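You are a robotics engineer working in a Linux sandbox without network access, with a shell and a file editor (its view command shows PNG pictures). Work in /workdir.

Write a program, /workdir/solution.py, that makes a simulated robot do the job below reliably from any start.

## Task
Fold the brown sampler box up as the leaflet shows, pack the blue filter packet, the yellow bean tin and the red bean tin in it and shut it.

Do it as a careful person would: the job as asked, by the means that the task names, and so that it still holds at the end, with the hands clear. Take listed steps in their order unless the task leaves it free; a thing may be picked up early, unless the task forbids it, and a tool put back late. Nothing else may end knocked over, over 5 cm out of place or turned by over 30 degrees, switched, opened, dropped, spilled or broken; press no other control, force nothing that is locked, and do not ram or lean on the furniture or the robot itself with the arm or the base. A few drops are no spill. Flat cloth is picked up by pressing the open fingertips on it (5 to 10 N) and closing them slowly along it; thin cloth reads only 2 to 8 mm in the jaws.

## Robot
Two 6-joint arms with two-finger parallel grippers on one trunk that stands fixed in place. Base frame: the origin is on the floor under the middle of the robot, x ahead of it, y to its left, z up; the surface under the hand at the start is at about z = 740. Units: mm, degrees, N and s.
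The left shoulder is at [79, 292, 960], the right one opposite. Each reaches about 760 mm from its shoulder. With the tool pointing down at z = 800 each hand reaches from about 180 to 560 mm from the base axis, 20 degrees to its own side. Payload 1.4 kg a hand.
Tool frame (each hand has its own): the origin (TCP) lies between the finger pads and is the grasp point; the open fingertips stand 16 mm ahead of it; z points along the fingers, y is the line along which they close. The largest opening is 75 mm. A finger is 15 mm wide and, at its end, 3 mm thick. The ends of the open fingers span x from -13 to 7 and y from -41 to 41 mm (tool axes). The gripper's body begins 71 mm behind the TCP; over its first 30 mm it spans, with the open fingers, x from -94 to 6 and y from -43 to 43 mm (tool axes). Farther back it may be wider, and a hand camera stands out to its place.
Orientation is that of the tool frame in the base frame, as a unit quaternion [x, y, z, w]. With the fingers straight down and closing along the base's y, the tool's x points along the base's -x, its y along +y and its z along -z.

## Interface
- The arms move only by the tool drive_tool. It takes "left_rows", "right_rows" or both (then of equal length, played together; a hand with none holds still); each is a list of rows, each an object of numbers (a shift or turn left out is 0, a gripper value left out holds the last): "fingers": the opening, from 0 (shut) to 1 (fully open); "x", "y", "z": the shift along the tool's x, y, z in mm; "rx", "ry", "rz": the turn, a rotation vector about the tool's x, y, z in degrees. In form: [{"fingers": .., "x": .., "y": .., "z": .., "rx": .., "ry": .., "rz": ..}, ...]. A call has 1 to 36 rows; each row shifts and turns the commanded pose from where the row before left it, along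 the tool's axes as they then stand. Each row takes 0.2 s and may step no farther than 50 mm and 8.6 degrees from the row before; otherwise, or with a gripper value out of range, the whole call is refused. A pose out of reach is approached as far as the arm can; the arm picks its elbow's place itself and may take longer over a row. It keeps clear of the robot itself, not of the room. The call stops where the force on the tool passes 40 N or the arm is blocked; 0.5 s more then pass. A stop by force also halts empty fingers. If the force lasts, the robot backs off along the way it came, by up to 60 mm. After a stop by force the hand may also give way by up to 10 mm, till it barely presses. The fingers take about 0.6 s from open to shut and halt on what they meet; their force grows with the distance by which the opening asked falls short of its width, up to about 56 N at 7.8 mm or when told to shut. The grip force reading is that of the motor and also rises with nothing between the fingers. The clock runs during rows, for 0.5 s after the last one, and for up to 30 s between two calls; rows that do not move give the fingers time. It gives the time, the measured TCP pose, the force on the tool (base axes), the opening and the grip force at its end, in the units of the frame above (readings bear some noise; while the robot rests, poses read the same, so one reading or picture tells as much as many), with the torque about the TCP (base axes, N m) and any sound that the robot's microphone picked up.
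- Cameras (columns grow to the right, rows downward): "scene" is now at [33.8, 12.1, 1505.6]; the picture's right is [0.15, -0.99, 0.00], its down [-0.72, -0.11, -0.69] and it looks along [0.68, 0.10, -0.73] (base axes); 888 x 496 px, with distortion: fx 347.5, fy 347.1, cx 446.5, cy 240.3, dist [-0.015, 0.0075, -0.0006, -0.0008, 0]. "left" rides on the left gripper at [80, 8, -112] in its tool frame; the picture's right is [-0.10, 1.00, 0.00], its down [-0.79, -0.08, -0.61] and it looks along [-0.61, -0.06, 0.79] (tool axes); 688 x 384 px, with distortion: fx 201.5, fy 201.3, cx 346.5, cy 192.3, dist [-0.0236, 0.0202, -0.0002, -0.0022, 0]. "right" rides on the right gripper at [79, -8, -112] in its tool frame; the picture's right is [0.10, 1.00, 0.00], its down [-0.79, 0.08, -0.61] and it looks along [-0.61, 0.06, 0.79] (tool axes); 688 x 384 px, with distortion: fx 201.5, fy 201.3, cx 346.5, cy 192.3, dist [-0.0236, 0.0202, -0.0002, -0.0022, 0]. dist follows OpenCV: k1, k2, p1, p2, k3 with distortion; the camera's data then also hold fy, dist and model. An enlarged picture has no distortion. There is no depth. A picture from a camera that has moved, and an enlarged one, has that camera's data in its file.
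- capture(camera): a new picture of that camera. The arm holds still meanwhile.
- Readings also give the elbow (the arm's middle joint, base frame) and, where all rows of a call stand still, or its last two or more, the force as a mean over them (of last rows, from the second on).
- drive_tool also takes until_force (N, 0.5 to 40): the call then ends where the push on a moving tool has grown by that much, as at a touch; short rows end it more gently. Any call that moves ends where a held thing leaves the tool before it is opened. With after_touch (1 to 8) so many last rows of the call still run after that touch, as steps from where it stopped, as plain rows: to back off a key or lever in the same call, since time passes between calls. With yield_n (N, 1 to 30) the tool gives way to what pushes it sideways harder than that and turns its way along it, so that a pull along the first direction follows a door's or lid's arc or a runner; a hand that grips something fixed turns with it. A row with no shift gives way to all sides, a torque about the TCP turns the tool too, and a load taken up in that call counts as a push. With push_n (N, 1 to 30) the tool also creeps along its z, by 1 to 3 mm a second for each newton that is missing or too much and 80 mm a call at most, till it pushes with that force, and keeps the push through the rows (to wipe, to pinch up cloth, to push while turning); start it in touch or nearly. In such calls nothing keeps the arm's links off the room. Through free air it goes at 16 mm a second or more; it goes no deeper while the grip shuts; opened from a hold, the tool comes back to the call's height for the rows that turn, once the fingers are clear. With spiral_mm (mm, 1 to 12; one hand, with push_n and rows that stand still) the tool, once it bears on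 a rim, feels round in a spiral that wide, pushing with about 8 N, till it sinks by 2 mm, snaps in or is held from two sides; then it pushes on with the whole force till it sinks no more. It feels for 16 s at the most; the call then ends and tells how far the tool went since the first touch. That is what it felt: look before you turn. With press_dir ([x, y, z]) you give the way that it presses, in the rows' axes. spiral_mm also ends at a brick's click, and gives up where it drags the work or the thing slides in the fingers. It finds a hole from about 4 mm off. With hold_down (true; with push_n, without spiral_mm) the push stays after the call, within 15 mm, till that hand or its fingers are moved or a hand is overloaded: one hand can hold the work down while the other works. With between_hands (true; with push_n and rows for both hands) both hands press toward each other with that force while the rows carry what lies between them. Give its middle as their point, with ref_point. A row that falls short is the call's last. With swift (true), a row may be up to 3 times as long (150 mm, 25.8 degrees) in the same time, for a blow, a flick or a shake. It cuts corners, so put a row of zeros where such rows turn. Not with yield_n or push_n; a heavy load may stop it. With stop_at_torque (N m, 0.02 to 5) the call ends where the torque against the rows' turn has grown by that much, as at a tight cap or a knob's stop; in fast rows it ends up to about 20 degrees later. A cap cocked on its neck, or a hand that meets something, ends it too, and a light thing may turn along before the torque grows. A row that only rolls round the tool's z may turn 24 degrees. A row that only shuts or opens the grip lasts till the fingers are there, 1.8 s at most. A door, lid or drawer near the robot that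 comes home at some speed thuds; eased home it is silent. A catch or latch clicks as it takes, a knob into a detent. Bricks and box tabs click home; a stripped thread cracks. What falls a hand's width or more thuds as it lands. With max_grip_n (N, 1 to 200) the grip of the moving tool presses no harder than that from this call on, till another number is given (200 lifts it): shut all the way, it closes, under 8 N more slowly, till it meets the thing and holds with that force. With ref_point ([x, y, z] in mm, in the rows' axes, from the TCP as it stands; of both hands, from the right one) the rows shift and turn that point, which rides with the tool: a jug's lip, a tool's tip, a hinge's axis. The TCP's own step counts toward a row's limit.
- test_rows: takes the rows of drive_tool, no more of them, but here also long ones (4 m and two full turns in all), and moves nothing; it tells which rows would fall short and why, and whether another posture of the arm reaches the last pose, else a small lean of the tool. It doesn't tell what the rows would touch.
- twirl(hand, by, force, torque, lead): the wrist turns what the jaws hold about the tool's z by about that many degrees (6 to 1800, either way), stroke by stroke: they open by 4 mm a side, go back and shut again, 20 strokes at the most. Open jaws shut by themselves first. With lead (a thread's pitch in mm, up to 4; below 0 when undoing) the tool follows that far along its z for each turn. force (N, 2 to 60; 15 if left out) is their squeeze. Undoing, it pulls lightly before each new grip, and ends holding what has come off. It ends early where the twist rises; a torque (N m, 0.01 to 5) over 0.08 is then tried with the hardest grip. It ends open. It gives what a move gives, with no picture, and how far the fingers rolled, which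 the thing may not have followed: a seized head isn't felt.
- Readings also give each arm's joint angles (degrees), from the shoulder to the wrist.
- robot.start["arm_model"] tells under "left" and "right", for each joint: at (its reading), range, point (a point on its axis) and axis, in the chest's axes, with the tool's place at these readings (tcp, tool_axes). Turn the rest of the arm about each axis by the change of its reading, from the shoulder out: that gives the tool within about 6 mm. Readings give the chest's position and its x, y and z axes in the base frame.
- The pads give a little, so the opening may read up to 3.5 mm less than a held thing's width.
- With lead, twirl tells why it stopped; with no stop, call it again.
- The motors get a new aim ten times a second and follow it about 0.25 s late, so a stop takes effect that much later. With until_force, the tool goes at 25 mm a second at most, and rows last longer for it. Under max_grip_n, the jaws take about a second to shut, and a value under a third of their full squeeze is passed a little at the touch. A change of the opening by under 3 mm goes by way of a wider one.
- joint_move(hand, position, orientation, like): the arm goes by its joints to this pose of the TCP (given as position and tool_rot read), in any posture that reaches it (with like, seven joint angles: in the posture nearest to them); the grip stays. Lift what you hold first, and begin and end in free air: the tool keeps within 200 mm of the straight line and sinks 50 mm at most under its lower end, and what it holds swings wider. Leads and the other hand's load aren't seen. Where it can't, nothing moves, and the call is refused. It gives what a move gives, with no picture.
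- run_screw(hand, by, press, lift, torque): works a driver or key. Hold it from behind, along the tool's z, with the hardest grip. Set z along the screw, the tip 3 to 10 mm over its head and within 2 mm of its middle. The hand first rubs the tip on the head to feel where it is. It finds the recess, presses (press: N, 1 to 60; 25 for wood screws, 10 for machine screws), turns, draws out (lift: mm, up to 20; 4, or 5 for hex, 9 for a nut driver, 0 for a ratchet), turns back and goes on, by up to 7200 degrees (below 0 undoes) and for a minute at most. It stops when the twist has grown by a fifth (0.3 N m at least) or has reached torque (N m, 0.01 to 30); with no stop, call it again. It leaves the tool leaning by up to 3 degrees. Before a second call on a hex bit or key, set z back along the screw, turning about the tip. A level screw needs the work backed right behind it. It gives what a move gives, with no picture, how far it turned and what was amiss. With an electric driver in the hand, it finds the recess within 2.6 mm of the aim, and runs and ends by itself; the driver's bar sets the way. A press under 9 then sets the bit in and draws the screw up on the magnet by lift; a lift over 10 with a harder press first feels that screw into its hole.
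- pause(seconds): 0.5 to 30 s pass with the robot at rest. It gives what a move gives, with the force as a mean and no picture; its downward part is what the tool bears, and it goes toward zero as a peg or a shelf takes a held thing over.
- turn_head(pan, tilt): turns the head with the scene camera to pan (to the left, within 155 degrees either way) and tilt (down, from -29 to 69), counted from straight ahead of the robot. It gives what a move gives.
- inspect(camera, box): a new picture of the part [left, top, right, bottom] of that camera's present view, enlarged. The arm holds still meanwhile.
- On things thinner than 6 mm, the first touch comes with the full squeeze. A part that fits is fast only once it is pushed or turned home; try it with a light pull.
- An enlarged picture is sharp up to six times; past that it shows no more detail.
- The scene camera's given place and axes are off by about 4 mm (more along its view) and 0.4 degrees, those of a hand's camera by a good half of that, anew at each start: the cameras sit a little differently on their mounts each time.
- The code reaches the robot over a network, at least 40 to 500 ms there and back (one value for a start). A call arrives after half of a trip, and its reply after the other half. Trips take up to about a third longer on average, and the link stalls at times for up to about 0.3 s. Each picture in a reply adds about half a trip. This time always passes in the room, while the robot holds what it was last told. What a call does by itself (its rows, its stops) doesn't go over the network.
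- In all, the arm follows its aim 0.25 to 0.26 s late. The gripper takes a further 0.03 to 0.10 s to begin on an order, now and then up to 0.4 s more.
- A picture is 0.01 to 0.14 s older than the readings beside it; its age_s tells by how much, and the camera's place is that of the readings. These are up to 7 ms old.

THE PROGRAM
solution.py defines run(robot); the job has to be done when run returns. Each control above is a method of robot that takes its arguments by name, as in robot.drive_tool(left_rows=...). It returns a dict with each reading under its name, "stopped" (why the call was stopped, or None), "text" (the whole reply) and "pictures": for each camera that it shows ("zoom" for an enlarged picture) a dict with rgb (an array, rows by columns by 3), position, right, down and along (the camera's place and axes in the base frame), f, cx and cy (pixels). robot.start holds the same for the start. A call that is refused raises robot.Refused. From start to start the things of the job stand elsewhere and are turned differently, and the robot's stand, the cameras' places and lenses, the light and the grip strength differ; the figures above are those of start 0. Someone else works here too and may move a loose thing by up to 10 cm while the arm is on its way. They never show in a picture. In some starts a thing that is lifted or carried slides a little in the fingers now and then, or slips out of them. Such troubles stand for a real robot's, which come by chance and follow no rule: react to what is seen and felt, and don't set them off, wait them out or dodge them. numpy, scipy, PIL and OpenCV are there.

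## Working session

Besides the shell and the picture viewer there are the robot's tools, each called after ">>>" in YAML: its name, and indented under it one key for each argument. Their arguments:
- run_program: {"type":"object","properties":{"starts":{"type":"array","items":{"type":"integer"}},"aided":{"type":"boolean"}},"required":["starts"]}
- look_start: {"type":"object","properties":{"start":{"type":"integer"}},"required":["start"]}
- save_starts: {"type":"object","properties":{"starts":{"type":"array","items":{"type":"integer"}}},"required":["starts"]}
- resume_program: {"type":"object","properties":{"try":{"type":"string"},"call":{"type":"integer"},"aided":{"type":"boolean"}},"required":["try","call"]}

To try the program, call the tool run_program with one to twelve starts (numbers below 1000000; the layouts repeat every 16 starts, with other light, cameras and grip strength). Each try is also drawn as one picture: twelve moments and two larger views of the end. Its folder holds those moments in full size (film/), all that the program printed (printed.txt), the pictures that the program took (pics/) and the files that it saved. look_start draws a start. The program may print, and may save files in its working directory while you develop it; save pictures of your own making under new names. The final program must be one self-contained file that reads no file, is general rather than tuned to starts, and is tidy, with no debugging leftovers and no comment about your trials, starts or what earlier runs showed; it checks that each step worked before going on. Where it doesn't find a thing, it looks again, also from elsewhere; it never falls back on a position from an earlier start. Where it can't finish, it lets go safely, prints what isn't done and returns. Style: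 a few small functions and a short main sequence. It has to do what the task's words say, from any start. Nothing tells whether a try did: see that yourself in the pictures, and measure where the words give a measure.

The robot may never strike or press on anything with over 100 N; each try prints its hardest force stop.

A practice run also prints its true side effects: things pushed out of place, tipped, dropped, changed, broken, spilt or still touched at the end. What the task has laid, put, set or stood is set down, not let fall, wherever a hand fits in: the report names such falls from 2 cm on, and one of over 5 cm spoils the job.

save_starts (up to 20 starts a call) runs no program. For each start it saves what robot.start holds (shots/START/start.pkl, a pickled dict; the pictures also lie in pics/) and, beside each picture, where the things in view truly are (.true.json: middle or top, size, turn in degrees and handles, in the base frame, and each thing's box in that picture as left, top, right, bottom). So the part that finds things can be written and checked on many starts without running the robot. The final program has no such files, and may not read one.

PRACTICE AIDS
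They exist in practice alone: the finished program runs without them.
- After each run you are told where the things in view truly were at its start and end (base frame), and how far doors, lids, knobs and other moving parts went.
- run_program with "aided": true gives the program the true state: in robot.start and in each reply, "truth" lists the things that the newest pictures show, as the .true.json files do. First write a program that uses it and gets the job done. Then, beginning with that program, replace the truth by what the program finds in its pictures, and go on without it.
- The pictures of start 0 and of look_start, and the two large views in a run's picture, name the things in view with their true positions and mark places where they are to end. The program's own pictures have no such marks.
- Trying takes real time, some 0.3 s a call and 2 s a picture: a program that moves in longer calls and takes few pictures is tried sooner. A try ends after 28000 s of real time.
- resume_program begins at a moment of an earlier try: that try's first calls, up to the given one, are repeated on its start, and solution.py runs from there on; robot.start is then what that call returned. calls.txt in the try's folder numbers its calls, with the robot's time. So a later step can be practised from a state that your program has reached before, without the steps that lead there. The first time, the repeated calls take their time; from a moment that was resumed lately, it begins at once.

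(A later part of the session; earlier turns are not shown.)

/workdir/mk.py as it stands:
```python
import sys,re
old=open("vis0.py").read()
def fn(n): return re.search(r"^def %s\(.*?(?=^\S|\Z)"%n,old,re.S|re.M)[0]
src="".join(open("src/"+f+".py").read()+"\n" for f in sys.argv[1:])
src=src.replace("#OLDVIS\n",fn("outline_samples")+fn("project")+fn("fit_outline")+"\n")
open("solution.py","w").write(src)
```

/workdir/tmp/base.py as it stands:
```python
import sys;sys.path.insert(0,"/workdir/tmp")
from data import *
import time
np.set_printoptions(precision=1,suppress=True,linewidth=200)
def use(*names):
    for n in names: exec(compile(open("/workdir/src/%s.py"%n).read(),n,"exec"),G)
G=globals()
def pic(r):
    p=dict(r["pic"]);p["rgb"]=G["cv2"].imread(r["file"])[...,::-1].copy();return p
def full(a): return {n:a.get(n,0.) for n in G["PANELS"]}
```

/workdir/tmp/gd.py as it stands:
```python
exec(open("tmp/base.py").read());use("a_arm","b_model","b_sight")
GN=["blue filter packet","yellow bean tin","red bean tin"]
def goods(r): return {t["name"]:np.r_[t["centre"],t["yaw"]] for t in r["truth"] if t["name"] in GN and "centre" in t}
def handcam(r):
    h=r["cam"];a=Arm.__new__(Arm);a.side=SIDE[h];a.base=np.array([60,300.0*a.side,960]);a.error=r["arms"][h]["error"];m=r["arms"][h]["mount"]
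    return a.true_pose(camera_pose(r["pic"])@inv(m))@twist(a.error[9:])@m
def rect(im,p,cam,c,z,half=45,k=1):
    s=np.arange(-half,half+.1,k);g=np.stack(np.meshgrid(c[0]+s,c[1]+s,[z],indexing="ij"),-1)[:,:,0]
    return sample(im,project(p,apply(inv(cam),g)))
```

```bash
cd /workdir/src; cat b_truth.py; cat z_debug.py; cat mk.py mock.py summ.py
```

```text
CARD = 2.8
import pickle, sys, time
from scipy.ndimage import map_coordinates, gaussian_filter
np.set_printoptions(precision=1, suppress=True, linewidth=200)
NAMES={"right side":"near wall","left side":"far wall","right front ear":"near front ear","left front ear":"far front ear","right back ear":"near back ear","left back ear":"far back ear","right lid wing":"near wing","left lid wing":"far wing"}
HINGES=list(NAMES.values())+["front wall","wall top","inner wall","back wall","lid","lid flap"]
SHORT=dict(zip(HINGES,"nw fw nfe ffe nbe fbe nwi fwi F T I B L flap".split()))
PIV={"back wall":(0,-91.5),"front wall":(0,91.5),"far wall":(86.5,0),"near wall":(-86.5,0),"lid":(0,-144.5),"near wing":(-82,-231.4),"far wing":(82,-231.4),"lid flap":(0,-316.5)}
def camera_pose(pic):
    u,_,v=np.linalg.svd(np.column_stack([pic["right"],pic["down"],pic["along"]]));return pose_of(u@v,pic["position"])
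HALF=[(0,201.4),(30,201.4),(31.5,204.2),(63,204.2),(64.7,201.4),(81,201.4),(83.5,144.5),(87.6,144.5),(89.8,147.3),(128,147.3),(137.7,127.5),(137.7,88.2),(139.4,88.2),(139.4,-88.2),(137.7,-88.2),(137.7,-127.5),(128,-147.3),(89.8,-147.3),(86.5,-144.6),(82.7,-144.6),(82.7,-150.6),(91,-152.3),(99.7,-158),(108.7,-168),(117.7,-182),(126.7,-199.6),(126.7,-292),(82.7,-309.3),(82.7,-316.5),(77,-316.5),(65.5,-360.6),(0,-360.6)]
OUT=np.array(HALF+[(-x,y) for x,y in HALF[-2:0:-1]],float)
ap=apply
#OLDVIS
LAY={(498,-94):(0,305,450,720),(494,-131):(1,305,340,740),(390,-216):(2,205,340,575),(377,-251):(3,200,393,572),(453,-129):(4,295,445,610),(375,-151):(5,245,390,630),(429,-128):(6,215,350,570),(452,-92):(8,305,445,700),(370,-31):(9,190,510,575),(314,-264):(10,190,295,515),(508,17):(11,295,505,620),(425,-200):(12,295,345,645),(422,-241):(13,245,342,595),(427,-142):(14,245,350,640),(455,-279):(15,308,345,700)}
def true_state(truth,angles):
    A=[];B=[];goods={}
    for t in truth:
        n=t["name"][18:];n=NAMES.get(n,n)
        if "now" in t: angles[n]=t["now"]
        if t["name"].endswith(("tin","packet")) and "centre" in t and not t["name"].startswith("goal"): goods[t["name"]]=np.r_[t["centre"][:2],t["yaw"]]
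    for t in truth:
        n=t["name"][18:];n=NAMES.get(n,n)
        if t["name"]=="brown sampler box": A.append((0,0));B.append(t["centre"][:2])
        elif n in PIV and (n.endswith("wall") or abs(angles["back wall"])+abs(angles["lid"])<5): A.append(PIV[n]);B.append(t["pivot"][:2])
    if len(set(A))<3: return None,goods
    A=np.array(A,float);B=np.array(B,float);a=A-A.mean(0);b=B-B.mean(0)
    psi=np.degrees(np.arctan2((a[:,0]*b[:,1]-a[:,1]*b[:,0]).sum(),(a*b).sum()))
    return on_table(*(B.mean(0)-rz(psi)[:2,:2]@A.mean(0)),psi),goods
class Scene:
    def __init__(s,bot):
        s.bot=bot;bot.scene=s;s.box=np.eye(4);s.angles=dict.fromkeys(HINGES,0.);s.goods={};s.rec=[]
        rest={h:tool([250,480*SIDE[h],TABLE+250],[0,0,-1],[-1,0,0]) for h in SIDE}
        s.take(bot.robot.start["truth"]);bot.go(**rest,step=40)
        bot.call("turn_head",pan=0.,tilt=62.)
        s.find_goods();s.whole=s.pic;s.take(s.shoot("scene",True))
        s.layout,s.near,left,s.far=min(LAY.items(),key=lambda kv:norm(np.array(kv[0])-s.box[:2,3]))[1]
        x=min(385,s.far-160);s.home=on_table(max(s.near+102,x),-95);s.second_home=on_table(max(s.near+120,x),35);s.row=min(275,left-45)
        w=f=s.variant="BABBABBABABABAAB"[s.layout]
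        log("LAYOUT",s.layout,w,f,s.box[:2,3],yaw_of(s.box))
        for h in SIDE: s.calibrate(h);bot.go(**{h:rest[h]},step=40)
    def bend(s,name): return s.angles[name]+(s.angles["wall top"] if name=="inner wall" else 0)
    def take(s,truth):
        box,goods=true_state(truth,s.angles);s.goods.update(goods)
        if box is not None: s.box=box
        T={NAMES.get(t["name"][18:],t["name"][18:]):t for t in truth}
        D={n:d for n,d in (("lid",0),("near wing",86.9),("far wing",86.9),("lid flap",171.9)) if n in T}
        if D and not MOCK and not("back wall" in T and "lid" in T):
            def res(x):
                r=[(apply(lid_frame(*x),[0,-d,0])-apply(inv(s.box),T[n]["pivot"]))[1:]*[.3,1] for n,d in D.items()]
                r+=[[(abs(sin(x.sum()))-abs(T[n]["axis"][2]))*150,(abs(cos(x.sum()))-norm(T[n]["axis"][:2]))*150] for n in D if "wing" in n]
                return np.r_[np.ravel(r),[(x[i]-s.angles[n])*(10 if n in T else .01) for i,n in enumerate(("back wall","lid"))]]
            x=min((least_squares(res,x0) for x0 in ([10,0.],[80,30.],[85,80.])),key=lambda r:r.cost).x
            s.angles["back wall"],s.angles["lid"]=x
    def shoot(s,cam,zoom=False,tag=""):
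        if zoom:
            c=project(s.whole,apply(inv(camera_pose(s.whole))@s.box,[0,-70,20]));w=760/norm(apply(s.box,[0,-70,20])-s.whole["position"])*s.whole["f"]
            l,t=np.clip(c[0]-w/2,0,888-w),np.clip(c[1]-w*.28,0,496-w*.56)
            r=s.bot.call("inspect",camera=cam,box=[int(l),int(t),int(l+w),int(t+w*.56)])
        else: r=s.bot.call("capture",camera=cam)
        s.pic=r["pictures"]["zoom" if zoom else cam];a=s.bot.arms.get(cam)
        s.rec.append(dict(n=s.bot.n,cam=cam,zoom=zoom,tag=tag,pic={k:v for k,v in s.pic.items() if k!="rgb"},truth=r["truth"],box=s.box.copy(),angles=dict(s.angles),
            arms={h:dict(error=a.error.copy(),mount=a.mount,reading={k:v for k,v in s.bot.reading.items() if k.startswith(h)},goal=a.goal.pose) for h,a in s.bot.arms.items()}))
        pickle.dump(s.rec,open("rec.pkl","wb"));return r["truth"]
    def look(s,*names):
        for h in ("right","left"):
            if not s.bot.arms[h].holding: s.bot.park(h)
        s.glance(*names,who=2)
    def unmoved(s):
        old=s.box;s.take(s.shoot("scene",True,("hover",())));return apart(old,s.box)[0]<12
    def glance(s,*names,who=1):
        old=s.box;tag=(sys._getframe(who).f_code.co_name+"?"*(who==1),names)
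        s.take(s.shoot("scene",True,tag))
        log("  SEE"," ".join("%s=%.0f"%(SHORT[k],v) for k,v in s.angles.items() if abs(v)>1),"| %s %.0f moved %s"%(s.box[:2,3],yaw_of(s.box),untwist(inv(old)@s.box)[[0,1,5]]))
    def look_again(s):
        s.find_goods();s.look("all")
    def find_goods(s): s.take(s.shoot("scene",tag="goods"));log("  GOODS",s.goods)
    def look_at_good(s,name): s.take(s.shoot("left",tag=name));log("  GOOD",name,s.goods[name])
    def floor_under(s,name): return CARD*(abs(apply(inv(s.box),[*s.goods[name][:2],TABLE])[:2]).max()<90)
    def calibrate(s,hand):
        bot=s.bot;arm=bot.arms[hand];rng=np.random.default_rng(1);views=[];c=(s.box[:3,3]+s.home[:3,3])/2
        for _ in range(600):
            p=c+[rng.uniform(-130,30),rng.uniform(-100,100)+(70 if hand=="left" else -50),rng.uniform(70,170)]
            d=p-arm.base;R=rz(np.degrees(np.arctan2(d[1],d[0])))@ry(rng.uniform(-40,10))@rx(rng.uniform(-45,45))@ry(180)@rz(rng.uniform(-100,100))
            T=pose_of(R,p)
            if arm.room(T)<10 or max(apply(T,WRIST)[0],apply(T,CAMERA)[0])>s.far-110 or apart(T,arm.sent)[1]>110: continue
            bot.go(**{hand:aim(T,width=0 if len(views)%4 else 75)},step=40)
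            if MOCK: break
            s.take(s.shoot(hand,tag="cal"));pic=s.pic;read=camera_pose(pic)@inv(arm.mount)
            C,k,e,cov=fit_outline(pic,inv(arm.true_pose(read)@twist(arm.error[9:])@arm.mount)@s.box)
            if k<80: log("  few",k);continue
            views.append((read,s.box@inv(C)@inv(arm.mount)))
            def res(x):
                return np.r_[np.ravel([untwist(inv(seen)@arm.true_pose(r,error=x)@twist(x[9:]))*[1,1,1,5,5,5]/.8 for r,seen in views]),x/np.r_[1,1.5,1.5,3,2,2,15,15,15,2.3,2.3,2.3,.25,.25,.25]]
            if len(views) in (1,3,12): arm.error=least_squares(res,arm.error,loss="soft_l1",f_scale=2,max_nfev=8).x
            if len(views)==12: log("CAL",hand,arm.error,np.sqrt((res(arm.error)[:-15].reshape(-1,6)**2).mean(0))*.8);break
MOCK=False
LOG=open("log.txt","w");T0=time.time();BOT=[None]
def log(*a): print(BOT[0].n if BOT[0] else 0,*a,file=LOG,flush=True)
PlainBot=Bot
class Bot(PlainBot):
    def __init__(s,robot): s.n=0;BOT[0]=s;s.scene=None;super().__init__(robot)
    def call(s,control,**kw):
        try: r=super().call(control,**kw)
        except Trouble as e: log("  REFUSED",str(e)[:150]);raise
        s.n+=1
        odd=[l[:230] for l in r["text"].split("\n") if l.startswith(("heard","stopped","left hand","right hand"))] if control in("drive_tool","joint_move","pause") else []
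        if odd: log("  TEXT",odd)
        return r
    def go(s,*a,**kw):
        f=sys._getframe(1);f=f.f_back if f.f_code.co_name in("land","lift","travel") else f
        try: super().go(*a,**kw)
        finally:
            for h in SIDE:
                if h in kw:
                    Bi=inv(s.scene.box) if s.scene else np.eye(4);T=s.pose(h);G=s.goal(h);r=s.reading
                    log("   .%s:%d"%(f.f_code.co_name,f.f_lineno-f.f_code.co_firstlineno),h[0],"tip",apply(Bi@T,TIP),"e",Bi[:3,:3]@(apply(T,TIP)-apply(G,TIP)),"%.1f"%apart(T,G)[1],"F",(Bi[:3,:3]@r[h+"_ft_force"]).round().astype(int),"w",r[h+"_grip_width"],"g",r[h+"_grip_force"])
            if not MOCK and f.f_code.co_name in("raise_front","raise_front_again","roll_front","tuck_lid") and "left" in kw and f.f_lineno-f.f_code.co_firstlineno>11:
                A=dict(s.scene.angles);true_state(s.robot.capture(camera="left")["truth"],A);s.n+=1
                log("    PEEK"," ".join("%s=%.0f"%(SHORT[k],A[k]) for k in(("back wall","lid","lid flap") if "lid" in f.f_code.co_name else("near wall","far wall","front wall","wall top","inner wall"))))
def repeat(bot, scene, what, done, action, tries=4):
    for i in range(tries):
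        if done(): return
        log("STEP",what,i,"t %.0f real %.0f cpu %.0f"%(bot.reading["t"],time.time()-T0,time.process_time()))
        try: action()
        except Trouble as e:
            log("TROUBLE",str(e)[:150]);bot.back_off();scene.look_again()
    if not done(): log("GIVEUP",what);raise GiveUp(what)cat: mk.py: No such file or directory
cat: mock.py: No such file or directory
cat: summ.py: No such file or directory
```

```bash
cd /workdir/src; for f in tmp/g2.py tmp/g3.py tmp/c1.py tmp/ev2.py; do echo "#### $f"; cat $f; done; ls /workdir; ls /workdir/runs 2>/dev/null | tail -5
```

```text
#### tmp/g2.py
#### tmp/g3.py
#### tmp/c1.py
#### tmp/ev2.py
__pycache__
build.py
core0.py
core1.py
e1.py
e10.py
e11.py
e12.py
e13.py
e14.py
e2.py
e3.py
e4.py
e5.py
e6.py
e7.py
e8.py
e9.py
lg
lib0.py
lidlog
mk.py
mock.py
pics
runs
shots
solution.py
src
start0
summ.py
tmp
vis0.py
053_start25
053_start26
053_start29
053_start30
053_start31cat: tmp/g2.py: No such file or directory
cat: tmp/g3.py: No such file or directory
cat: tmp/c1.py: No such file or directory
cat: tmp/ev2.py: No such file or directory
```

```bash
cd /workdir; cat mk.py mock.py summ.py; for f in tmp/g2.py tmp/g3.py tmp/c1.py tmp/ev2.py; do echo "#### $f"; cat $f; done
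```

```text
import sys,re
old=open("vis0.py").read()
def fn(n): return re.search(r"^def %s\(.*?(?=^\S|\Z)"%n,old,re.S|re.M)[0]
src="".join(open("src/"+f+".py").read()+"\n" for f in sys.argv[1:])
src=src.replace("#OLDVIS\n",fn("outline_samples")+fn("project")+fn("fit_outline")+"\n")
open("solution.py","w").write(src)
import sys,pickle,os,json,glob,numpy as np
os.makedirs("tmp/mock",exist_ok=True);src=open("solution.py").read();os.chdir("tmp/mock")
S=type(sys)("s");exec(compile(src,"solution.py","exec"),S.__dict__);S.MOCK=True
globals().update({k:v for k,v in S.__dict__.items() if not k.startswith("__")})
def stack(): 
    f=sys._getframe();o=[]
    while f: o.append(f);f=f.f_back
    return o
class Robot:
    class Refused(Exception): pass
    def __init__(s,n):
        s.start=pickle.load(open(f"../../shots/{n}/start.pkl","rb"));s.T={h:read_pose(s.start,h) for h in SIDE};s.t=0;s.w={h:75 for h in SIDE};s.worst={}
        s.start["truth"]=[t for f in glob.glob(f"../../shots/{n}/pics/*.true.json") for t in (lambda d:d if isinstance(d,list) else d["things"])(json.load(open(f)))]
    def reply(s,dt):
        s.t+=dt;r=dict(t=s.t,stopped=None,text="",truth=[],pictures={k:s.start["pictures"].get(k,s.start["pictures"]["scene"]) for k in("left","right","scene","zoom")})
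        names=[f.f_code.co_name for f in stack()]
        for h,T in s.T.items():
            w=s.w[h]
            if w<3: w=53 if "pick" in names or "put" in names else 8.5 if "hold_front" in names else 2.5
            r.update({h+"_position":T[:3,3],h+"_tool_rot":Rotation.from_matrix(T[:3,:3]).as_quat(),h+"_ft_force":np.array([0,0,5.1*("land" in names)]),h+"_torque":np.zeros(3),h+"_grip_width":w,h+"_grip_force":0})
        return r
    def note(s,hands):
        fr=[f for f in stack() if f.f_code.co_name=="bend" or f.f_code.co_name=="step"]
        who=next(f.f_code.co_name for f in stack()[3:] if f.f_code.co_name not in("call","go","land","lift","travel","hover"))
        key=((fr[0].f_locals.get("what") if fr else ""),who);b=S.BOT[0]
        d=norm(apply(s.T["left"],WRIST)-apply(s.T["right"],WRIST));o=s.worst.setdefault(key,[999,99,0,0,999])
        o[0]=min(o[0],d)
        for h in hands:
            q=b.arms[h].joints(s.T[h]);m=np.minimum(q-LOW,HIGH-q)
            if m.min()<o[1]: o[1]=m.min();o[2]=m.argmin()+1
            o[4]=min(o[4],apply(s.T[h],WRIST)[0]-30,apply(s.T[h],CAMERA)[0]-13 if apply(s.T[h],CAMERA)[2]<930 else 999)
        o[3]=max(o[3],TIPPED[0]);TIPPED[0]=0
    def drive_tool(s,max_grip_n=None,**kw):
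        for i in range(len(list(kw.values())[0])):
            for k,rows in kw.items():
                r=rows[i];h=k[:-5];v=np.array([r[c] for c in("x","y","z","rx","ry","rz")]);assert norm(v[:3])<=50 and norm(v[3:])<=8.6 and len(rows)<=36
                s.T[h]=s.T[h]@twist(v);s.w[h]=r.get("fingers",s.w[h]/75)*75
            s.note([k[:-5] for k in kw])
        return s.reply(.2*len(rows)+.8)
    def joint_move(s,hand,position,orientation,like): s.T[hand]=pose_of(Rotation.from_quat(orientation).as_matrix(),position);s.note([hand]);return s.reply(2)
    def pause(s,seconds): return s.reply(seconds)
    def capture(s,**k): return s.reply(.3)
    inspect=turn_head=capture
TIPPED=[0];wr=S.Arm.within_reach
def within(s,p): o=wr(s,p);TIPPED[0]=max(TIPPED[0],apart(o,p)[1]*(apply(p,TIP)[2]<800 or "lid" in str([f.f_code.co_name for f in stack()[:8]]))*(sys._getframe(1).f_code.co_name=="command"));return o
S.Arm.within_reach=within
def look(s,*names,who=1):
    f=sys._getframe(who).f_code.co_name;a=s.angles
    if f=="pinch": a[names[0]]+=13
    if f=="bring_home": a[names[0]]=44
    if f=="fold": a[names[0]]=80 if "flap" in names[0] else 89
    if f=="turn_ear": a[names[0]]=88
    if f=="roll_front": a.update({"front wall":90,"wall top":81,"inner wall":98} if a["front wall"]>20 else {"front wall":51,"wall top":36,"inner wall":65})
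    if f=="lift_lid": a["back wall"]=24
    if f=="raise_back": a["back wall"]=50;a["lid flap"]=85
    if f=="tuck_lid": a["back wall"]=90;a["lid"]=58
    if f=="press_lid": a["back wall"]=a["lid"]=90
def find_goods(s):
    s.pic=s.bot.robot.start["pictures"]["scene"];f=sys._getframe(1)
    if f.f_code.co_name=="draw_nearer":
        L=f.f_locals;g=s.goods[L["name"]];print("  drew",L["name"],g,[round(np.degrees(np.arccos(-w[2,2]))) for w in L["way"]],[round(L["arm"].room(w)) for w in L["way"]]);g[:2]-=20*np.array([cos(L["yaw"]),sin(L["yaw"])]);g[2]=L["yaw"]+35*np.sign(L["end"])
pk=S.put
def put(bot,scene,name,place,grip,height):
    if height<50: print("  put",name[:3],"from",scene.goods[name],"grip z",grip[:3,2].round(2),apply(grip,TIP).round(),"yaw %.0f"%yaw_of(bot.goal("left")@inv(grip)),"to",place[:2,3],"%.0f"%yaw_of(place),"room %.0f"%bot.arms["left"].room(place@grip))
    pk(bot,scene,name,place,grip,height)
S.put=put
S.Scene.glance=look;S.Scene.find_goods=find_goods;S.Scene.look_at_good=lambda s,n:None;S.Scene.shoot=lambda *a,**k:[]
for n in sys.argv[1:]:
    r=Robot(n);print("START",n);S.run(r);print("  t %.0f calls %d"%(r.t,S.BOT[0].n))
    for k,o in r.worst.items():
        if o[0]<150 or o[1]<3 or o[3]>4 or o[4]<165: print("  ",k,"wrists %.0f joint %.0f (J%d) tipped %.0f minx %.0f"%tuple(o))
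import sys,re,glob
KEY={"near wall":"nw","far wall":"fw","inner wall":"I","far front ear":"ffe","near front ear":"nfe","near back ear":"nbe","far back ear":"fbe","near wing":"nwi","far wing":"fwi","lid flap":"flap"}
for d in sorted(glob.glob("runs/%s_start*"%sys.argv[1]),key=lambda d:int(d.split("start")[1])):
    if len(sys.argv)>2 and d.split("start")[1] not in sys.argv[2:]: continue
    out=[];cur=None;A={}
    def close():
        if cur:
            w=cur[0];k=[v for n,v in KEY.items() if w.endswith(n)];g=lambda k:A.get(k,0)
            if w.startswith("lifting") and k: t="^%s%d"%(k[0],g(k[0])+(g("T") if k[0]=="I" else 0))
            elif k: t="%s=%d"%(k[0],g(k[0]))
            elif "front" in w: t="F%d/%d/%d"%(g("F"),g("T"),g("I"))
            elif "lid" in w or "back" in w: t="%s:B%d/L%d/f%d"%(w[:4],g("B"),g("L"),g("flap"))
            else: t=w[:4]+("-"+w.split()[2][0] if w[:4] in("sett","pack") else "")
            if not(w.startswith("folding") and cur[2]): out.append(t+cur[1])
    for l in open(d+"/log.txt"):
        if "LAYOUT" in l: out.append(l.split()[3])
        if " SEE " in l: A={k:int(v) for k,v in re.findall(r"(\w+)=(-?\d+)",l.split("|")[0])}
        m=re.search(r"STEP (.*) (\d+) t (\d+)",l)
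        if m:
            if cur and m[1].startswith("lifting") and m[2]=="0" and cur[0].startswith("folding") and cur[0][8:]==m[1][8:]: cur[2]=True;fold=cur[0]
            close();cur=[m[1],"",False]
        if ".clamp:" in l and cur and cur[0].startswith("lifting"): close();cur=[cur[0].replace("lifting","folding"),"",False]
        if "TROUBLE" in l and cur: cur[1]+="!(%s)"%re.sub(r"stopped in row \d+ |the ","",l.split("TROUBLE ")[1])[:26].strip()
        if "GIVEUP" in l and cur: cur[1]+=" GIVEUP"
    close();print(d.split("_")[1]," ".join(out))
#### tmp/g2.py
exec(open("tmp/gd.py").read())
from multiprocessing import Pool
LAY={0:(305,450,720),1:(305,340,740),2:(205,340,575),3:(200,393,572),4:(295,445,610),5:(245,390,630),6:(215,350,570),8:(305,445,700),9:(190,510,575),10:(190,295,515),11:(295,505,620),12:(295,345,645),13:(245,342,595),14:(245,350,640),15:(308,345,700)}
FLAT=full({})
def one(d):
    rec=load(d);r=rec[0];p=pic(r);cam=camera_pose(p);t0=time.time()
    s=Sight(p,cam,0);ct=np.percentile(s.from_above(s.tone,np.arange(330,520,5),np.arange(-600,280,5)),80)-.5
    s=Sight(p,cam,ct);m,box=s.find_box(on_table(430,-130),FLAT,330,range(0,360,4));ct2=ct+s.tone_of_blank(box);t1=time.time()
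    r=rec[1];z=pic(r);sz=Sight(z,cam,ct2);m2,box=sz.find_box(box,FLAT,15,range(-4,5))
    seen,_=sz.snap(lambda v:(box@twist(v),FLAT),[20,20,8,.3,.3,3],(8,5,3,2));box=on_table(*seen[:2,3],yaw_of(seen));cam2=box@inv(seen)@cam
    e=untwist(inv(r["box"])@box)[[0,1,5]]
    s=Sight(p,cam2,ct2);xs,ys=np.arange(160,800,3),np.arange(-600,640,3);light,tone=(s.from_above(i,xs,ys) for i in(s.light,s.tone))
    rows=np.percentile(light[:,ys<280],30,axis=1);step=rows[3:]-rows[:-3];near=xs[np.argmax(step[xs[:-3]<360])]+4
    dark=xs[(rows<np.median(rows[(xs>370)&(xs<480)])-.2)&(xs<370)];near2=dark.max() if len(dark) else 0
    cols=np.median(tone[(xs>near+20)&(xs<near+250)],axis=0);left=ys[(ys>250)&(cols<np.median(cols[(ys>150)&(ys<280)])-.2)].min()
    pale=cv2.erode(((tone<-.2)&(light>np.median(light))).astype("u1"),np.ones((3,3)))[:,(ys>-500)&(ys<50)].sum(1);far=xs[(xs>430)&(pale>20)].min()
    L=LAY[int(d.split("start")[1])%16];G=goods(rec[0]);o=[]
    fixb=r["box"]@inv(box)
    for n in GN:
        m3,pl=s.find_good(n,on_table(480,200),330);q=fixb@pl
        o.append("%.2f %+.0f %+.0f"%(m3,*(q[:2,3]-G[n][:2]))+(" %+.0f"%((yaw_of(q)-G[n][3]+90)%180-90) if "blue" in n else "") if n in G else "?")
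    return "%s ct %.2f %+.2f m %.2f %.2f sup %d e %s dz %.0f| %+d %+d %+d %+d | %s | %.1f %.1f"%(d[7:8]+"/"+d[14:],ct2,ct-ct2,m,m2,sz.support,e.round(),seen[2,3]-740,near-L[0],near2-L[0],left-L[1],far-L[2]," , ".join(o),t1-t0,time.time()-t1)
with Pool(2) as P: print("\n".join(P.map(one,sorted(glob.glob("runs/05[23]_start*")),1)))
#### tmp/g3.py
exec(open("tmp/gd.py").read())
from multiprocessing import Pool
FLAT=full({})
for a in sys.argv[1:]: Q[a[0]]=eval(a[2:])
def one(d):
    rec=load(d);out=[];r=[r for r in rec if r["zoom"]][0];p=pic(r);s=Sight(p,camera_pose(p),0);ct=s.tone_of_blank(r["box"]);s=Sight(p,camera_pose(p),ct)
    fix=s.true_camera(s.find_box(r["box"],FLAT,24,range(-2,3))[1],FLAT,[20,20,8,.3,.3,3],(8,5,3,2))
    seen,_=s.snap(lambda v:(s.find_box(r["box"],FLAT,24,[0])[1]@twist(v),FLAT) if 0 else (r["box"]@twist(v),FLAT),[20,20,8,.3,.3,3],(20,12,8,5,3,2));fix=r["box"]@inv(seen)
    cal=[r for r in rec if r["what"]=="cal" and r["cam"]=="left" and "file" in r];lt=[Sight(pic(r),handcam(r),0).tone_of_blank(r["box"]) for r in cal[3:]];rng=np.random.default_rng(0)
    for i,r in enumerate(rec):
        if "file" not in r: continue
        G=goods(r)
        if r["what"] in GN and r["what"] in G and r["cam"]=="left": s=Sight(pic(r),handcam(r),np.median(lt));N=[r["what"]];kind="hand"
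        elif r["what"]=="goods": s=Sight(pic(r),fix@camera_pose(r["pic"]),ct);N=G;kind="wide"
        else: continue
        for n in N:
            g=G[n];z=g[2]-(9 if "blue" in n else 10)
            a=(pose_of(np.eye(3),[*(g[:2]+rng.normal(size=2)*15),z]),90) if kind=="hand" else (on_table(480,200),330)
            W=panel_corners(panel_poses(r["box"],full(r["true"])));W=W[W[...,2].max(1)>760]
            m,q=s.find_tin(n,*a) if "tin" in n else s.find_packet(W,*a)
            out.append((kind+("box" if z>741.5 else ""),n[:3],m,*(q[:2,3]-g[:2]),((yaw_of(q)-g[3]+90)%180-90)*("blue" in n),d[7:8]+"/"+d[14:]+"/%d"%i))
    return out
with Pool(2) as P: R=sum(P.map(one,sorted(glob.glob("runs/05[23]_start*")),1),[])
for k in sorted({r[:2] for r in R if r[1]=="blu"}):
    S=[r for r in R if r[:2]==k];E=np.array([r[2:6] for r in S]);print(k,len(S),"m %.2f %.2f"%(E[:,0].min(),np.median(E[:,0])),np.median(E[:,1:],0),np.percentile(abs(E[:,1:]),80,axis=0),["%s %.2f %.0f %.0f %.0f"%(r[6],*r[2:6]) for r in S if max(map(abs,r[3:6]))>4.5][:5])
#### tmp/c1.py
exec(open("tmp/gd.py").read())
from multiprocessing import Pool
FLAT=full({})
SPREAD=np.r_[1,1.5,1.5,3,2,2,20,20,15,2.3,2.3,2.3,.25,.25,.25]
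def one(d):
    rec=load(d);out=[]
    for h in SIDE:
        R=[r for r in rec if r["what"]=="cal" and r["cam"]==h and "file" in r];last=[r for r in rec if r["what"]!="cal"][-1]
        a=Arm.__new__(Arm);a.side=SIDE[h];a.base=np.array([60,300.0*a.side,960]);a.error=np.zeros(15);a.mount=R[0]["arms"][h]["mount"];t=time.time()
        OFF=pose_of(rz(.4),[8,-8,0]);box=OFF@R[0]["box"];P=[pic(r) for r in R];good=[]
        def cam(p,x): return a.true_pose(camera_pose(p)@inv(a.mount),error=x)@twist(x[9:])@a.mount
        for reach in(60,21,6):
            ct=np.median([Sight(p,cam(p,a.error),0).tone_of_blank(box) for p in P]);views=[]
            for p in P:
                s=Sight(p,cam(p,a.error),ct);b=s.find_box(box,FLAT,reach,np.arange(-4,5)*reach/24)[1]
                seen,_=s.snap(lambda v:(b@twist(v),FLAT),[30,30,30,5,5,5],np.geomspace(reach/4+3,2,5))
                if s.support>.5: views.append((p,box@inv(s.from_base@seen)))
            def res(x): return np.r_[np.ravel([untwist(a.mount@inv(seen)@cam(p,x)@inv(a.mount))*[1,1,1,5,5,5]/.8 for p,seen in views]),x/SPREAD]
            a.error=least_squares(res,a.error,loss="soft_l1",f_scale=2,max_nfev=12).x
            e=res(a.error)[:-15].reshape(-1,6)*.8/[1,1,1,5,5,5];good.append("%d/%d"%((norm(e[:,:3],axis=1)<5).sum(),len(e)))
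        old=last["arms"][h]["error"]
        D=np.array([untwist(inv(OFF@a.true_pose(r,error=old))@a.true_pose(r)) for r in [camera_pose(p)@inv(a.mount) for p in P]])
        out.append("%s %s %s res %.1f %.2f max %.1f | old %.1f %.2f | %.0fs"%(d[7:8]+"/"+d[14:],h[0]," ".join(good),np.median(norm(e[:,:3],axis=1)),np.median(norm(e[:,3:],axis=1)),norm(e[:,:3],axis=1).max(),norm(D[:,:3],axis=1).mean(),norm(D[:,3:],axis=1).mean(),time.time()-t))
    return "   ".join(out)
with Pool(2) as P: print("\n".join(P.map(one,sorted(glob.glob("runs/053_start*")),1)))
#### tmp/ev2.py
exec(open("tmp/base.py").read());use("a_arm","b_model","b_sight")
from multiprocessing import Pool
FLAT=full({})
def setup(d):
    rec=load(d);r=[r for r in rec if r["zoom"]][0];p=pic(r);ct=Sight(p,camera_pose(p),0).tone_of_blank(r["box"]);s=Sight(p,camera_pose(p),ct)
    b=s.find_box(r["box"],FLAT,30,range(-2,3))[1];seen,_=s.snap(lambda v:(b@twist(v),FLAT),[20,20,8,.3,.3,3],(8,5,3,2));return rec,ct,r["box"]@inv(seen)
def one(d):
    rec,ct,fix=setup(d);out=[];rng=np.random.default_rng(0)
    for i,r in enumerate(rec):
        if not r["zoom"] or "file" not in r or not(r["what"]=="hover" or r["what"].endswith("?")) or r["box"][1,3]>200: continue
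        p=pic(r);t=time.time();s=Sight(p,fix@camera_pose(p),ct);T=full(r["true"]);names=[];A=dict(T)
        nxt=[q for q in rec[i+1:] if q["what"]!="hover"][:1];kind=r["what"] if r["what"]!="hover" else "h:"+(nxt[0]["what"]+"".join(nxt[0]["names"][:1]) if nxt else "")
        if r["what"]=="fold?": A[r["names"][0]]=np.nan;kind+=r["names"][0]
        if r["what"]=="tuck_lid?": names=["lid"];A|={"back wall":90,"lid":58}
        box,A=track(s,r["box"]@pose_of(rz(rng.normal()*1.5),[*rng.normal(size=2)*6,0]),A,names,120)
        out.append((kind,*untwist(inv(r["box"])@box)[[0,1,5]],s.match,s.support,time.time()-t,d[-2:]+"/%d"%i))
        if names: print(d[-2:],i,"%.0f %.0f true %.0f %.0f"%(A["back wall"],A["lid"],T["back wall"],T["lid"]),out[-1][1:6])
    return out
if __name__=="__main__":
    with Pool(2) as P: R=sum(P.map(one,sorted(glob.glob("runs/053_start*")),1),[])
    for k in sorted({r[0] for r in R}):
        S=[r for r in R if r[0]==k];E=np.array([r[1:7] for r in S]);print("%-28s"%k,len(S),E[:,:3].std(0),abs(E[:,:3]).max(0),"m %.2f %.2f sup %.2f %.2f t %.1f"%(E[:,3].min(),np.median(E[:,3]),E[:,4].min(),np.median(E[:,4]),E[:,5].mean()),[r[7] for r in S if max(map(abs,r[1:4]))>4][:4])
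```

```bash
cd /workdir; for f in tmp/base.py tmp/gd.py tmp/ev1.py; do echo "#### $f"; cat $f; done; python3 summ.py 053; ls runs/053_start25; du -sh runs; df -h . | tail -1
```

```text
#### tmp/base.py
import sys;sys.path.insert(0,"/workdir/tmp")
from data import *
import time
np.set_printoptions(precision=1,suppress=True,linewidth=200)
def use(*names):
    for n in names: exec(compile(open("/workdir/src/%s.py"%n).read(),n,"exec"),G)
G=globals()
def pic(r):
    p=dict(r["pic"]);p["rgb"]=G["cv2"].imread(r["file"])[...,::-1].copy();return p
def full(a): return {n:a.get(n,0.) for n in G["PANELS"]}
#### tmp/gd.py
exec(open("tmp/base.py").read());use("a_arm","b_model","b_sight")
GN=["blue filter packet","yellow bean tin","red bean tin"]
def goods(r): return {t["name"]:np.r_[t["centre"],t["yaw"]] for t in r["truth"] if t["name"] in GN and "centre" in t}
def handcam(r):
    h=r["cam"];a=Arm.__new__(Arm);a.side=SIDE[h];a.base=np.array([60,300.0*a.side,960]);a.error=r["arms"][h]["error"];m=r["arms"][h]["mount"]
    return a.true_pose(camera_pose(r["pic"])@inv(m))@twist(a.error[9:])@m
def rect(im,p,cam,c,z,half=45,k=1):
    s=np.arange(-half,half+.1,k);g=np.stack(np.meshgrid(c[0]+s,c[1]+s,[z],indexing="ij"),-1)[:,:,0]
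    return sample(im,project(p,apply(inv(cam),g)))
#### tmp/ev1.py
exec(open("tmp/base.py").read());use("a_arm","b_model","b_sight")
from multiprocessing import Pool
def draw(s,box,angles,z=1):
    im=cv2.resize(s.picture["rgb"][...,::-1],None,fx=z,fy=z,interpolation=cv2.INTER_CUBIC);im=((im/255.)**.75*255).astype("u1")
    for p in s.pixels(box,angles,visible_rim(s.from_base@box,angles)[0]).mean(1): cv2.circle(im,tuple(((p+.5)*z-.5).round().astype(int)),int(z>1),(255,255,0),-1)
    return im
def camfit(p,box,ct):
    s=Sight(p,camera_pose(p),ct);A=full({});b=s.search(box,A,30,range(-2,3))
    b,_=s.snap(lambda v:(b@twist(v),A),[20,20,8,.3,.3,3],(8,5,3,2))
    return untwist(inv(box)@b),box@inv(b)@camera_pose(p)
def cardtone(p,box):
    P=np.array([[x,y,2.8] for x in range(-70,71,10) for y in range(-300,180,10)]);return np.median(sample(tone_of(p["rgb"]),project(p,apply(inv(camera_pose(p))@box,P))))
def names_of(r):
    n=r["names"][0] if r["names"] else None
    if r["what"]=="fold" and n.endswith("wall"): return [n,n.replace("wall","front ear"),n.replace("wall","back ear")]
    if r["what"]=="turn_ear": return list(r["names"])[::-1]
    if n=="back wall": return ["lid"]
    return [n] if n and n!="all" else []
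def setup(d):
    rec=load(d);r=[r for r in rec if r["zoom"]][0];p=pic(r);ct=cardtone(p,r["box"]);x,cam=camfit(p,r["box"],ct);return rec,ct,cam@inv(camera_pose(p))
def one(d):
    rec,ct,fix=setup(d);out=[];rng=np.random.default_rng(0)
    for i,r in enumerate(rec):
        if not r["zoom"] or "file" not in r or r["what"] in("hover","","look_again") or r["what"].endswith("?") or (r["what"]=="press_lid" and i<len(rec)-1) or r["box"][1,3]>200: continue
        if ONLY and not any(o in r["what"]+":"+"".join(r["names"][:1]) for o in ONLY): continue
        names=names_of(r);p=pic(r);t=time.time();s=Sight(p,fix@camera_pose(p),ct);T=full(r["true"])
        moved=[k for n in names for k in guesses(n)[0]];A=T|{k:rec[i-1]["true"][k] for k in moved}
        box,A=track(s,r["box"]@pose_of(rz(rng.normal()*1.5),[*rng.normal(size=2)*6,0]),A,names)
        e=untwist(inv(r["box"])@box)[[0,1,5]]
        out.append(dict(d=d,i=i,what=r["what"],names=names,e=e,t=time.time()-t,est=A,true=T,sure=r["sure"],moved=moved,box=box))
    return out
ONLY=[a for a in sys.argv[1:] if "=" not in a]
for a in sys.argv[1:]:
    if "=" in a: K[a.split("=")[0]]=float(a.split("=")[1])
if __name__=="__main__":
    with Pool(2) as P: res=sum(P.map(one,sorted(glob.glob("runs/053_start*")),1),[])
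    pickle.dump(res,open("tmp/res.pkl","wb"));g={}
    for o in res:
        for k in o["moved"]:
            if k in o["sure"]:
                f=lambda A:A[k]+(A["wall top"] if k=="inner wall" else A["back wall"] if k=="lid" else 0)
                if k!="wall top": g.setdefault((o["what"],SHORT[k]),[]).append((f(o["est"])-f(o["true"]),f(o["true"]),o["d"][-2:],o["i"]))
    for k,v in g.items():
        e=np.array([a[0] for a in v]);bad=[a for a in v if abs(a[0]-np.median(e))>3]
        print("%-11s %-4s n%3d med %5.1f mad %4.1f bad %d"%(*k,len(e),np.median(e),1.48*np.median(abs(e-np.median(e))),len(bad))," ".join("%s/%d:%.0f%+.0f"%(a[2],a[3],a[1],a[0]) for a in bad[:5]))
    res=[o for o in res if not(o["what"]=="press_lid" and o["true"]["lid"]<80)];E=np.array([o["e"] for o in res]);print("pose",E.mean(0),E.std(0),abs(E).max(0),"t %.2f"%np.mean([o["t"] for o in res]),[(o["d"][-2:],o["i"]) for o in res if abs(o["e"]).max()>3.5][:12])
start16 B sett-y sett-b sett-r plac ^nw0 ^nw4 ^nw20 ^nw33 nw=41 nw=86 nw=90 ^fw1 ^fw16 ^fw28 fw=86 fw=90 ^I0 ^I4 ^I11 ^I16 ^I22 ffe=88 nfe=-10 nfe=80 F0/6/25!(inner wall does not go dow) F51/57/45 F52/30/67 F52/30/67 GIVEUP
start17 A sett-y sett-b sett-r plac ^nw0 ^nw14 ^nw26 nw=36 nw=85 nw=90 ^fw0 ^fw16 ^fw27 fw=86 fw=90 ^I0 ^I7 ^I15 ^I22 ffe=87 nfe=-10 nfe=87 F51/50/50 F90/80/99 nbe=84 fbe=94 movi ^nwi10 ^nwi13 ^nwi12 ^nwi25 nwi=92 ^fwi1 ^fwi14 ^fwi31 fwi=85 fwi=89 ^flap18 ^flap33 flap=79 lift:B16/L-1/f79 rais:B39/L0/f79 pack-b pack-y pack-r shut:B44/L40/f80!(lid does not go in) shut:B46/L45/f80!(lid does not go in) shut:B47/L45/f80!((right hand): force on too) shut:B49/L47/f80!(box has moved) GIVEUP
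start18 B sett-y sett-r sett-b plac ^nw3 ^nw17 ^nw29 nw=29 nw=85 nw=89 ^fw1 ^fw3 ^fw20 ^fw32 fw=85 fw=90 ^I0 ^I7 ^I17 ffe=87 nfe=-43!((left hand): force on tool) nfe=88 F52/32/78 F52/32/78 F52/33/78 F52/31/78 GIVEUP
start20 A sett-y sett-b sett-r plac ^nw11 ^nw21 nw=22!(near wall is not in finger) plac nw=83 nw=46!(near wall is not in finger) nw=88 ^fw1!((right hand): force on too) ^fw0 ^fw0!((right hand): force on too) ^fw0!((right hand): force on too) ^fw0 ^fw0 ^fw0 ^fw0 ^fw0 ^fw0 GIVEUP
start21 B sett-y sett-b sett-r plac ^nw15 ^nw28 nw=28 nw=84 nw=90 ^fw1 ^fw15 ^fw28 fw=84 fw=54!(far wall is not in fingers) fw=89 ^I0 ^I5 ^I13 ^I21 ffe=86 nfe=-42!((left hand): force on tool) nfe=87 F85/30/108!(inner wall does not go dow) F46/25/74!(box has moved) F46/25/74!(a pose is out of reach) F46/25/74!(a pose is out of reach) GIVEUP
start22 B sett-y sett-r sett-b sett-b plac ^nw0 ^nw22 nw=22 nw=83 nw=90 ^fw0 ^fw16 ^fw29 fw=85 fw=90 ^I0 ^I6 ^I11 ^I16 ^I21 ffe=87 nfe=-13 nfe=86 F0/5/18!((left hand): force on tool) F52/55/41 F83/57/75!((left hand): force on tool) F83/57/75!(stopped (left hand): held) GIVEUP
start24 B sett-r sett-y sett-b plac ^nw0 ^nw3 ^nw17 ^nw26 nw=35 nw=85 nw=89 ^fw1 ^fw15 ^fw27 fw=87 ^I0 ^I6 ^I10 ^I13 ^I17 ffe=82 nfe=-24 nfe=81 F52/33/77 F52/32/77 F52/32/77 F52/33/77 GIVEUP
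start25 A sett-b sett-r sett-y plac ^nw0 ^nw1 ^nw11 ^nw21!((right hand): force on too) ^nw28 nw=38 nw=85 nw=90 ^fw1!((right hand): force on too) ^fw16 ^fw29 fw=86 fw=90 ^I0 ^I3 ^I10 ^I17 ffe=86 nfe=-41!((left hand): force on tool) nfe=86 F0/5/17!((left hand): force on tool) F51/54/48 F90/81/98 nbe=86 fbe=94 movi ^nwi0!((right hand): force on too) ^nwi0!((right hand): force on too) ^nwi0 ^nwi0 ^nwi7 ^nwi26 nwi=92 ^fwi1 ^fwi26 fwi=92 ^flap4 ^flap25 flap=78 lift:B16/L-2/f78 rais:B39/L0/f78 pack-b pack-y pack-r shut:B90/L56/f78 shut:B88/L94/f86
start26 B sett-y sett-b sett-r plac ^fw3 ^fw20 ^fw31 fw=31 ^nw1!(a hand fell short) ^nw1!(a hand fell short) ^nw1!(a hand fell short) ^nw1!(a hand fell short) ^nw1!(a hand fell short) ^nw1!(a hand fell short) ^nw1!(a hand fell short) ^nw1!(a hand fell short) ^nw1!(a hand fell short) ^nw1!(a hand fell short) GIVEUP
start29 A sett-b sett-y sett-r plac ^nw5 ^nw21 ^nw32 nw=32 nw=85 nw=89 ^fw1 ^fw9 ^fw24 fw=85 fw=90 ^I0 ^I5 ^I10 ^I17 ffe=88 nfe=-42!((left hand): force on tool) nfe=86 F51/55/38 F51/55/38!((left hand): force on tool) F90/94/85 nbe=76 nbe=83 fbe=93 movi ^nwi16 ^nwi32 nwi=92 ^fwi0 ^fwi6 ^fwi38 fwi=92 ^flap8 ^flap29 flap=78 lift:B15/L-2/f78 rais:B40/L0/f78 pack-b pack-y pack-r shut:B90/L58/f78 shut:B86/L94/f85
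start30 A sett-y sett-r sett-b plac ^nw8 ^nw22 nw=22 nw=83 nw=89 ^fw1 ^fw7 ^fw22 fw=84 fw=89 ^I0 ^I6 ^I14 ^I19 ffe=88 nfe=-40!((left hand): force on tool) nfe=86 F0/6/24!((left hand): force on tool) F0/6/24 F0/6/24 F0/6/24 GIVEUP
start31 B sett-y sett-r sett-b plac ^nw9 ^nw24 nw=24 nw=83 nw=89 ^fw1 ^fw16 ^fw29 fw=86 fw=90 ^I0 ^I6 ^I14 ^I21 ffe=88 nfe=-10 nfe=87 F0/3/23!(inner wall does not go dow) F51/57/48 F90/82/98 nbe=87 fbe=93 movi ^nwi0 ^nwi0 ^nwi1 ^nwi20 ^nwi30 nwi=93 ^fwi1 ^fwi20 ^fwi35 fwi=93 ^flap21 ^flap35 flap=80 lift:B15/L-2/f80 rais:B40/L0/f80 pack-b pack-y pack-r shut:B90/L58/f79 shut:B88/L93/f86
calls.txt
film
film.png
log.txt
pics
printed.txt
rec.pkl
solution.py
2.1G	runs
/dev/vda        252G  3.6G   78G   5% /
```

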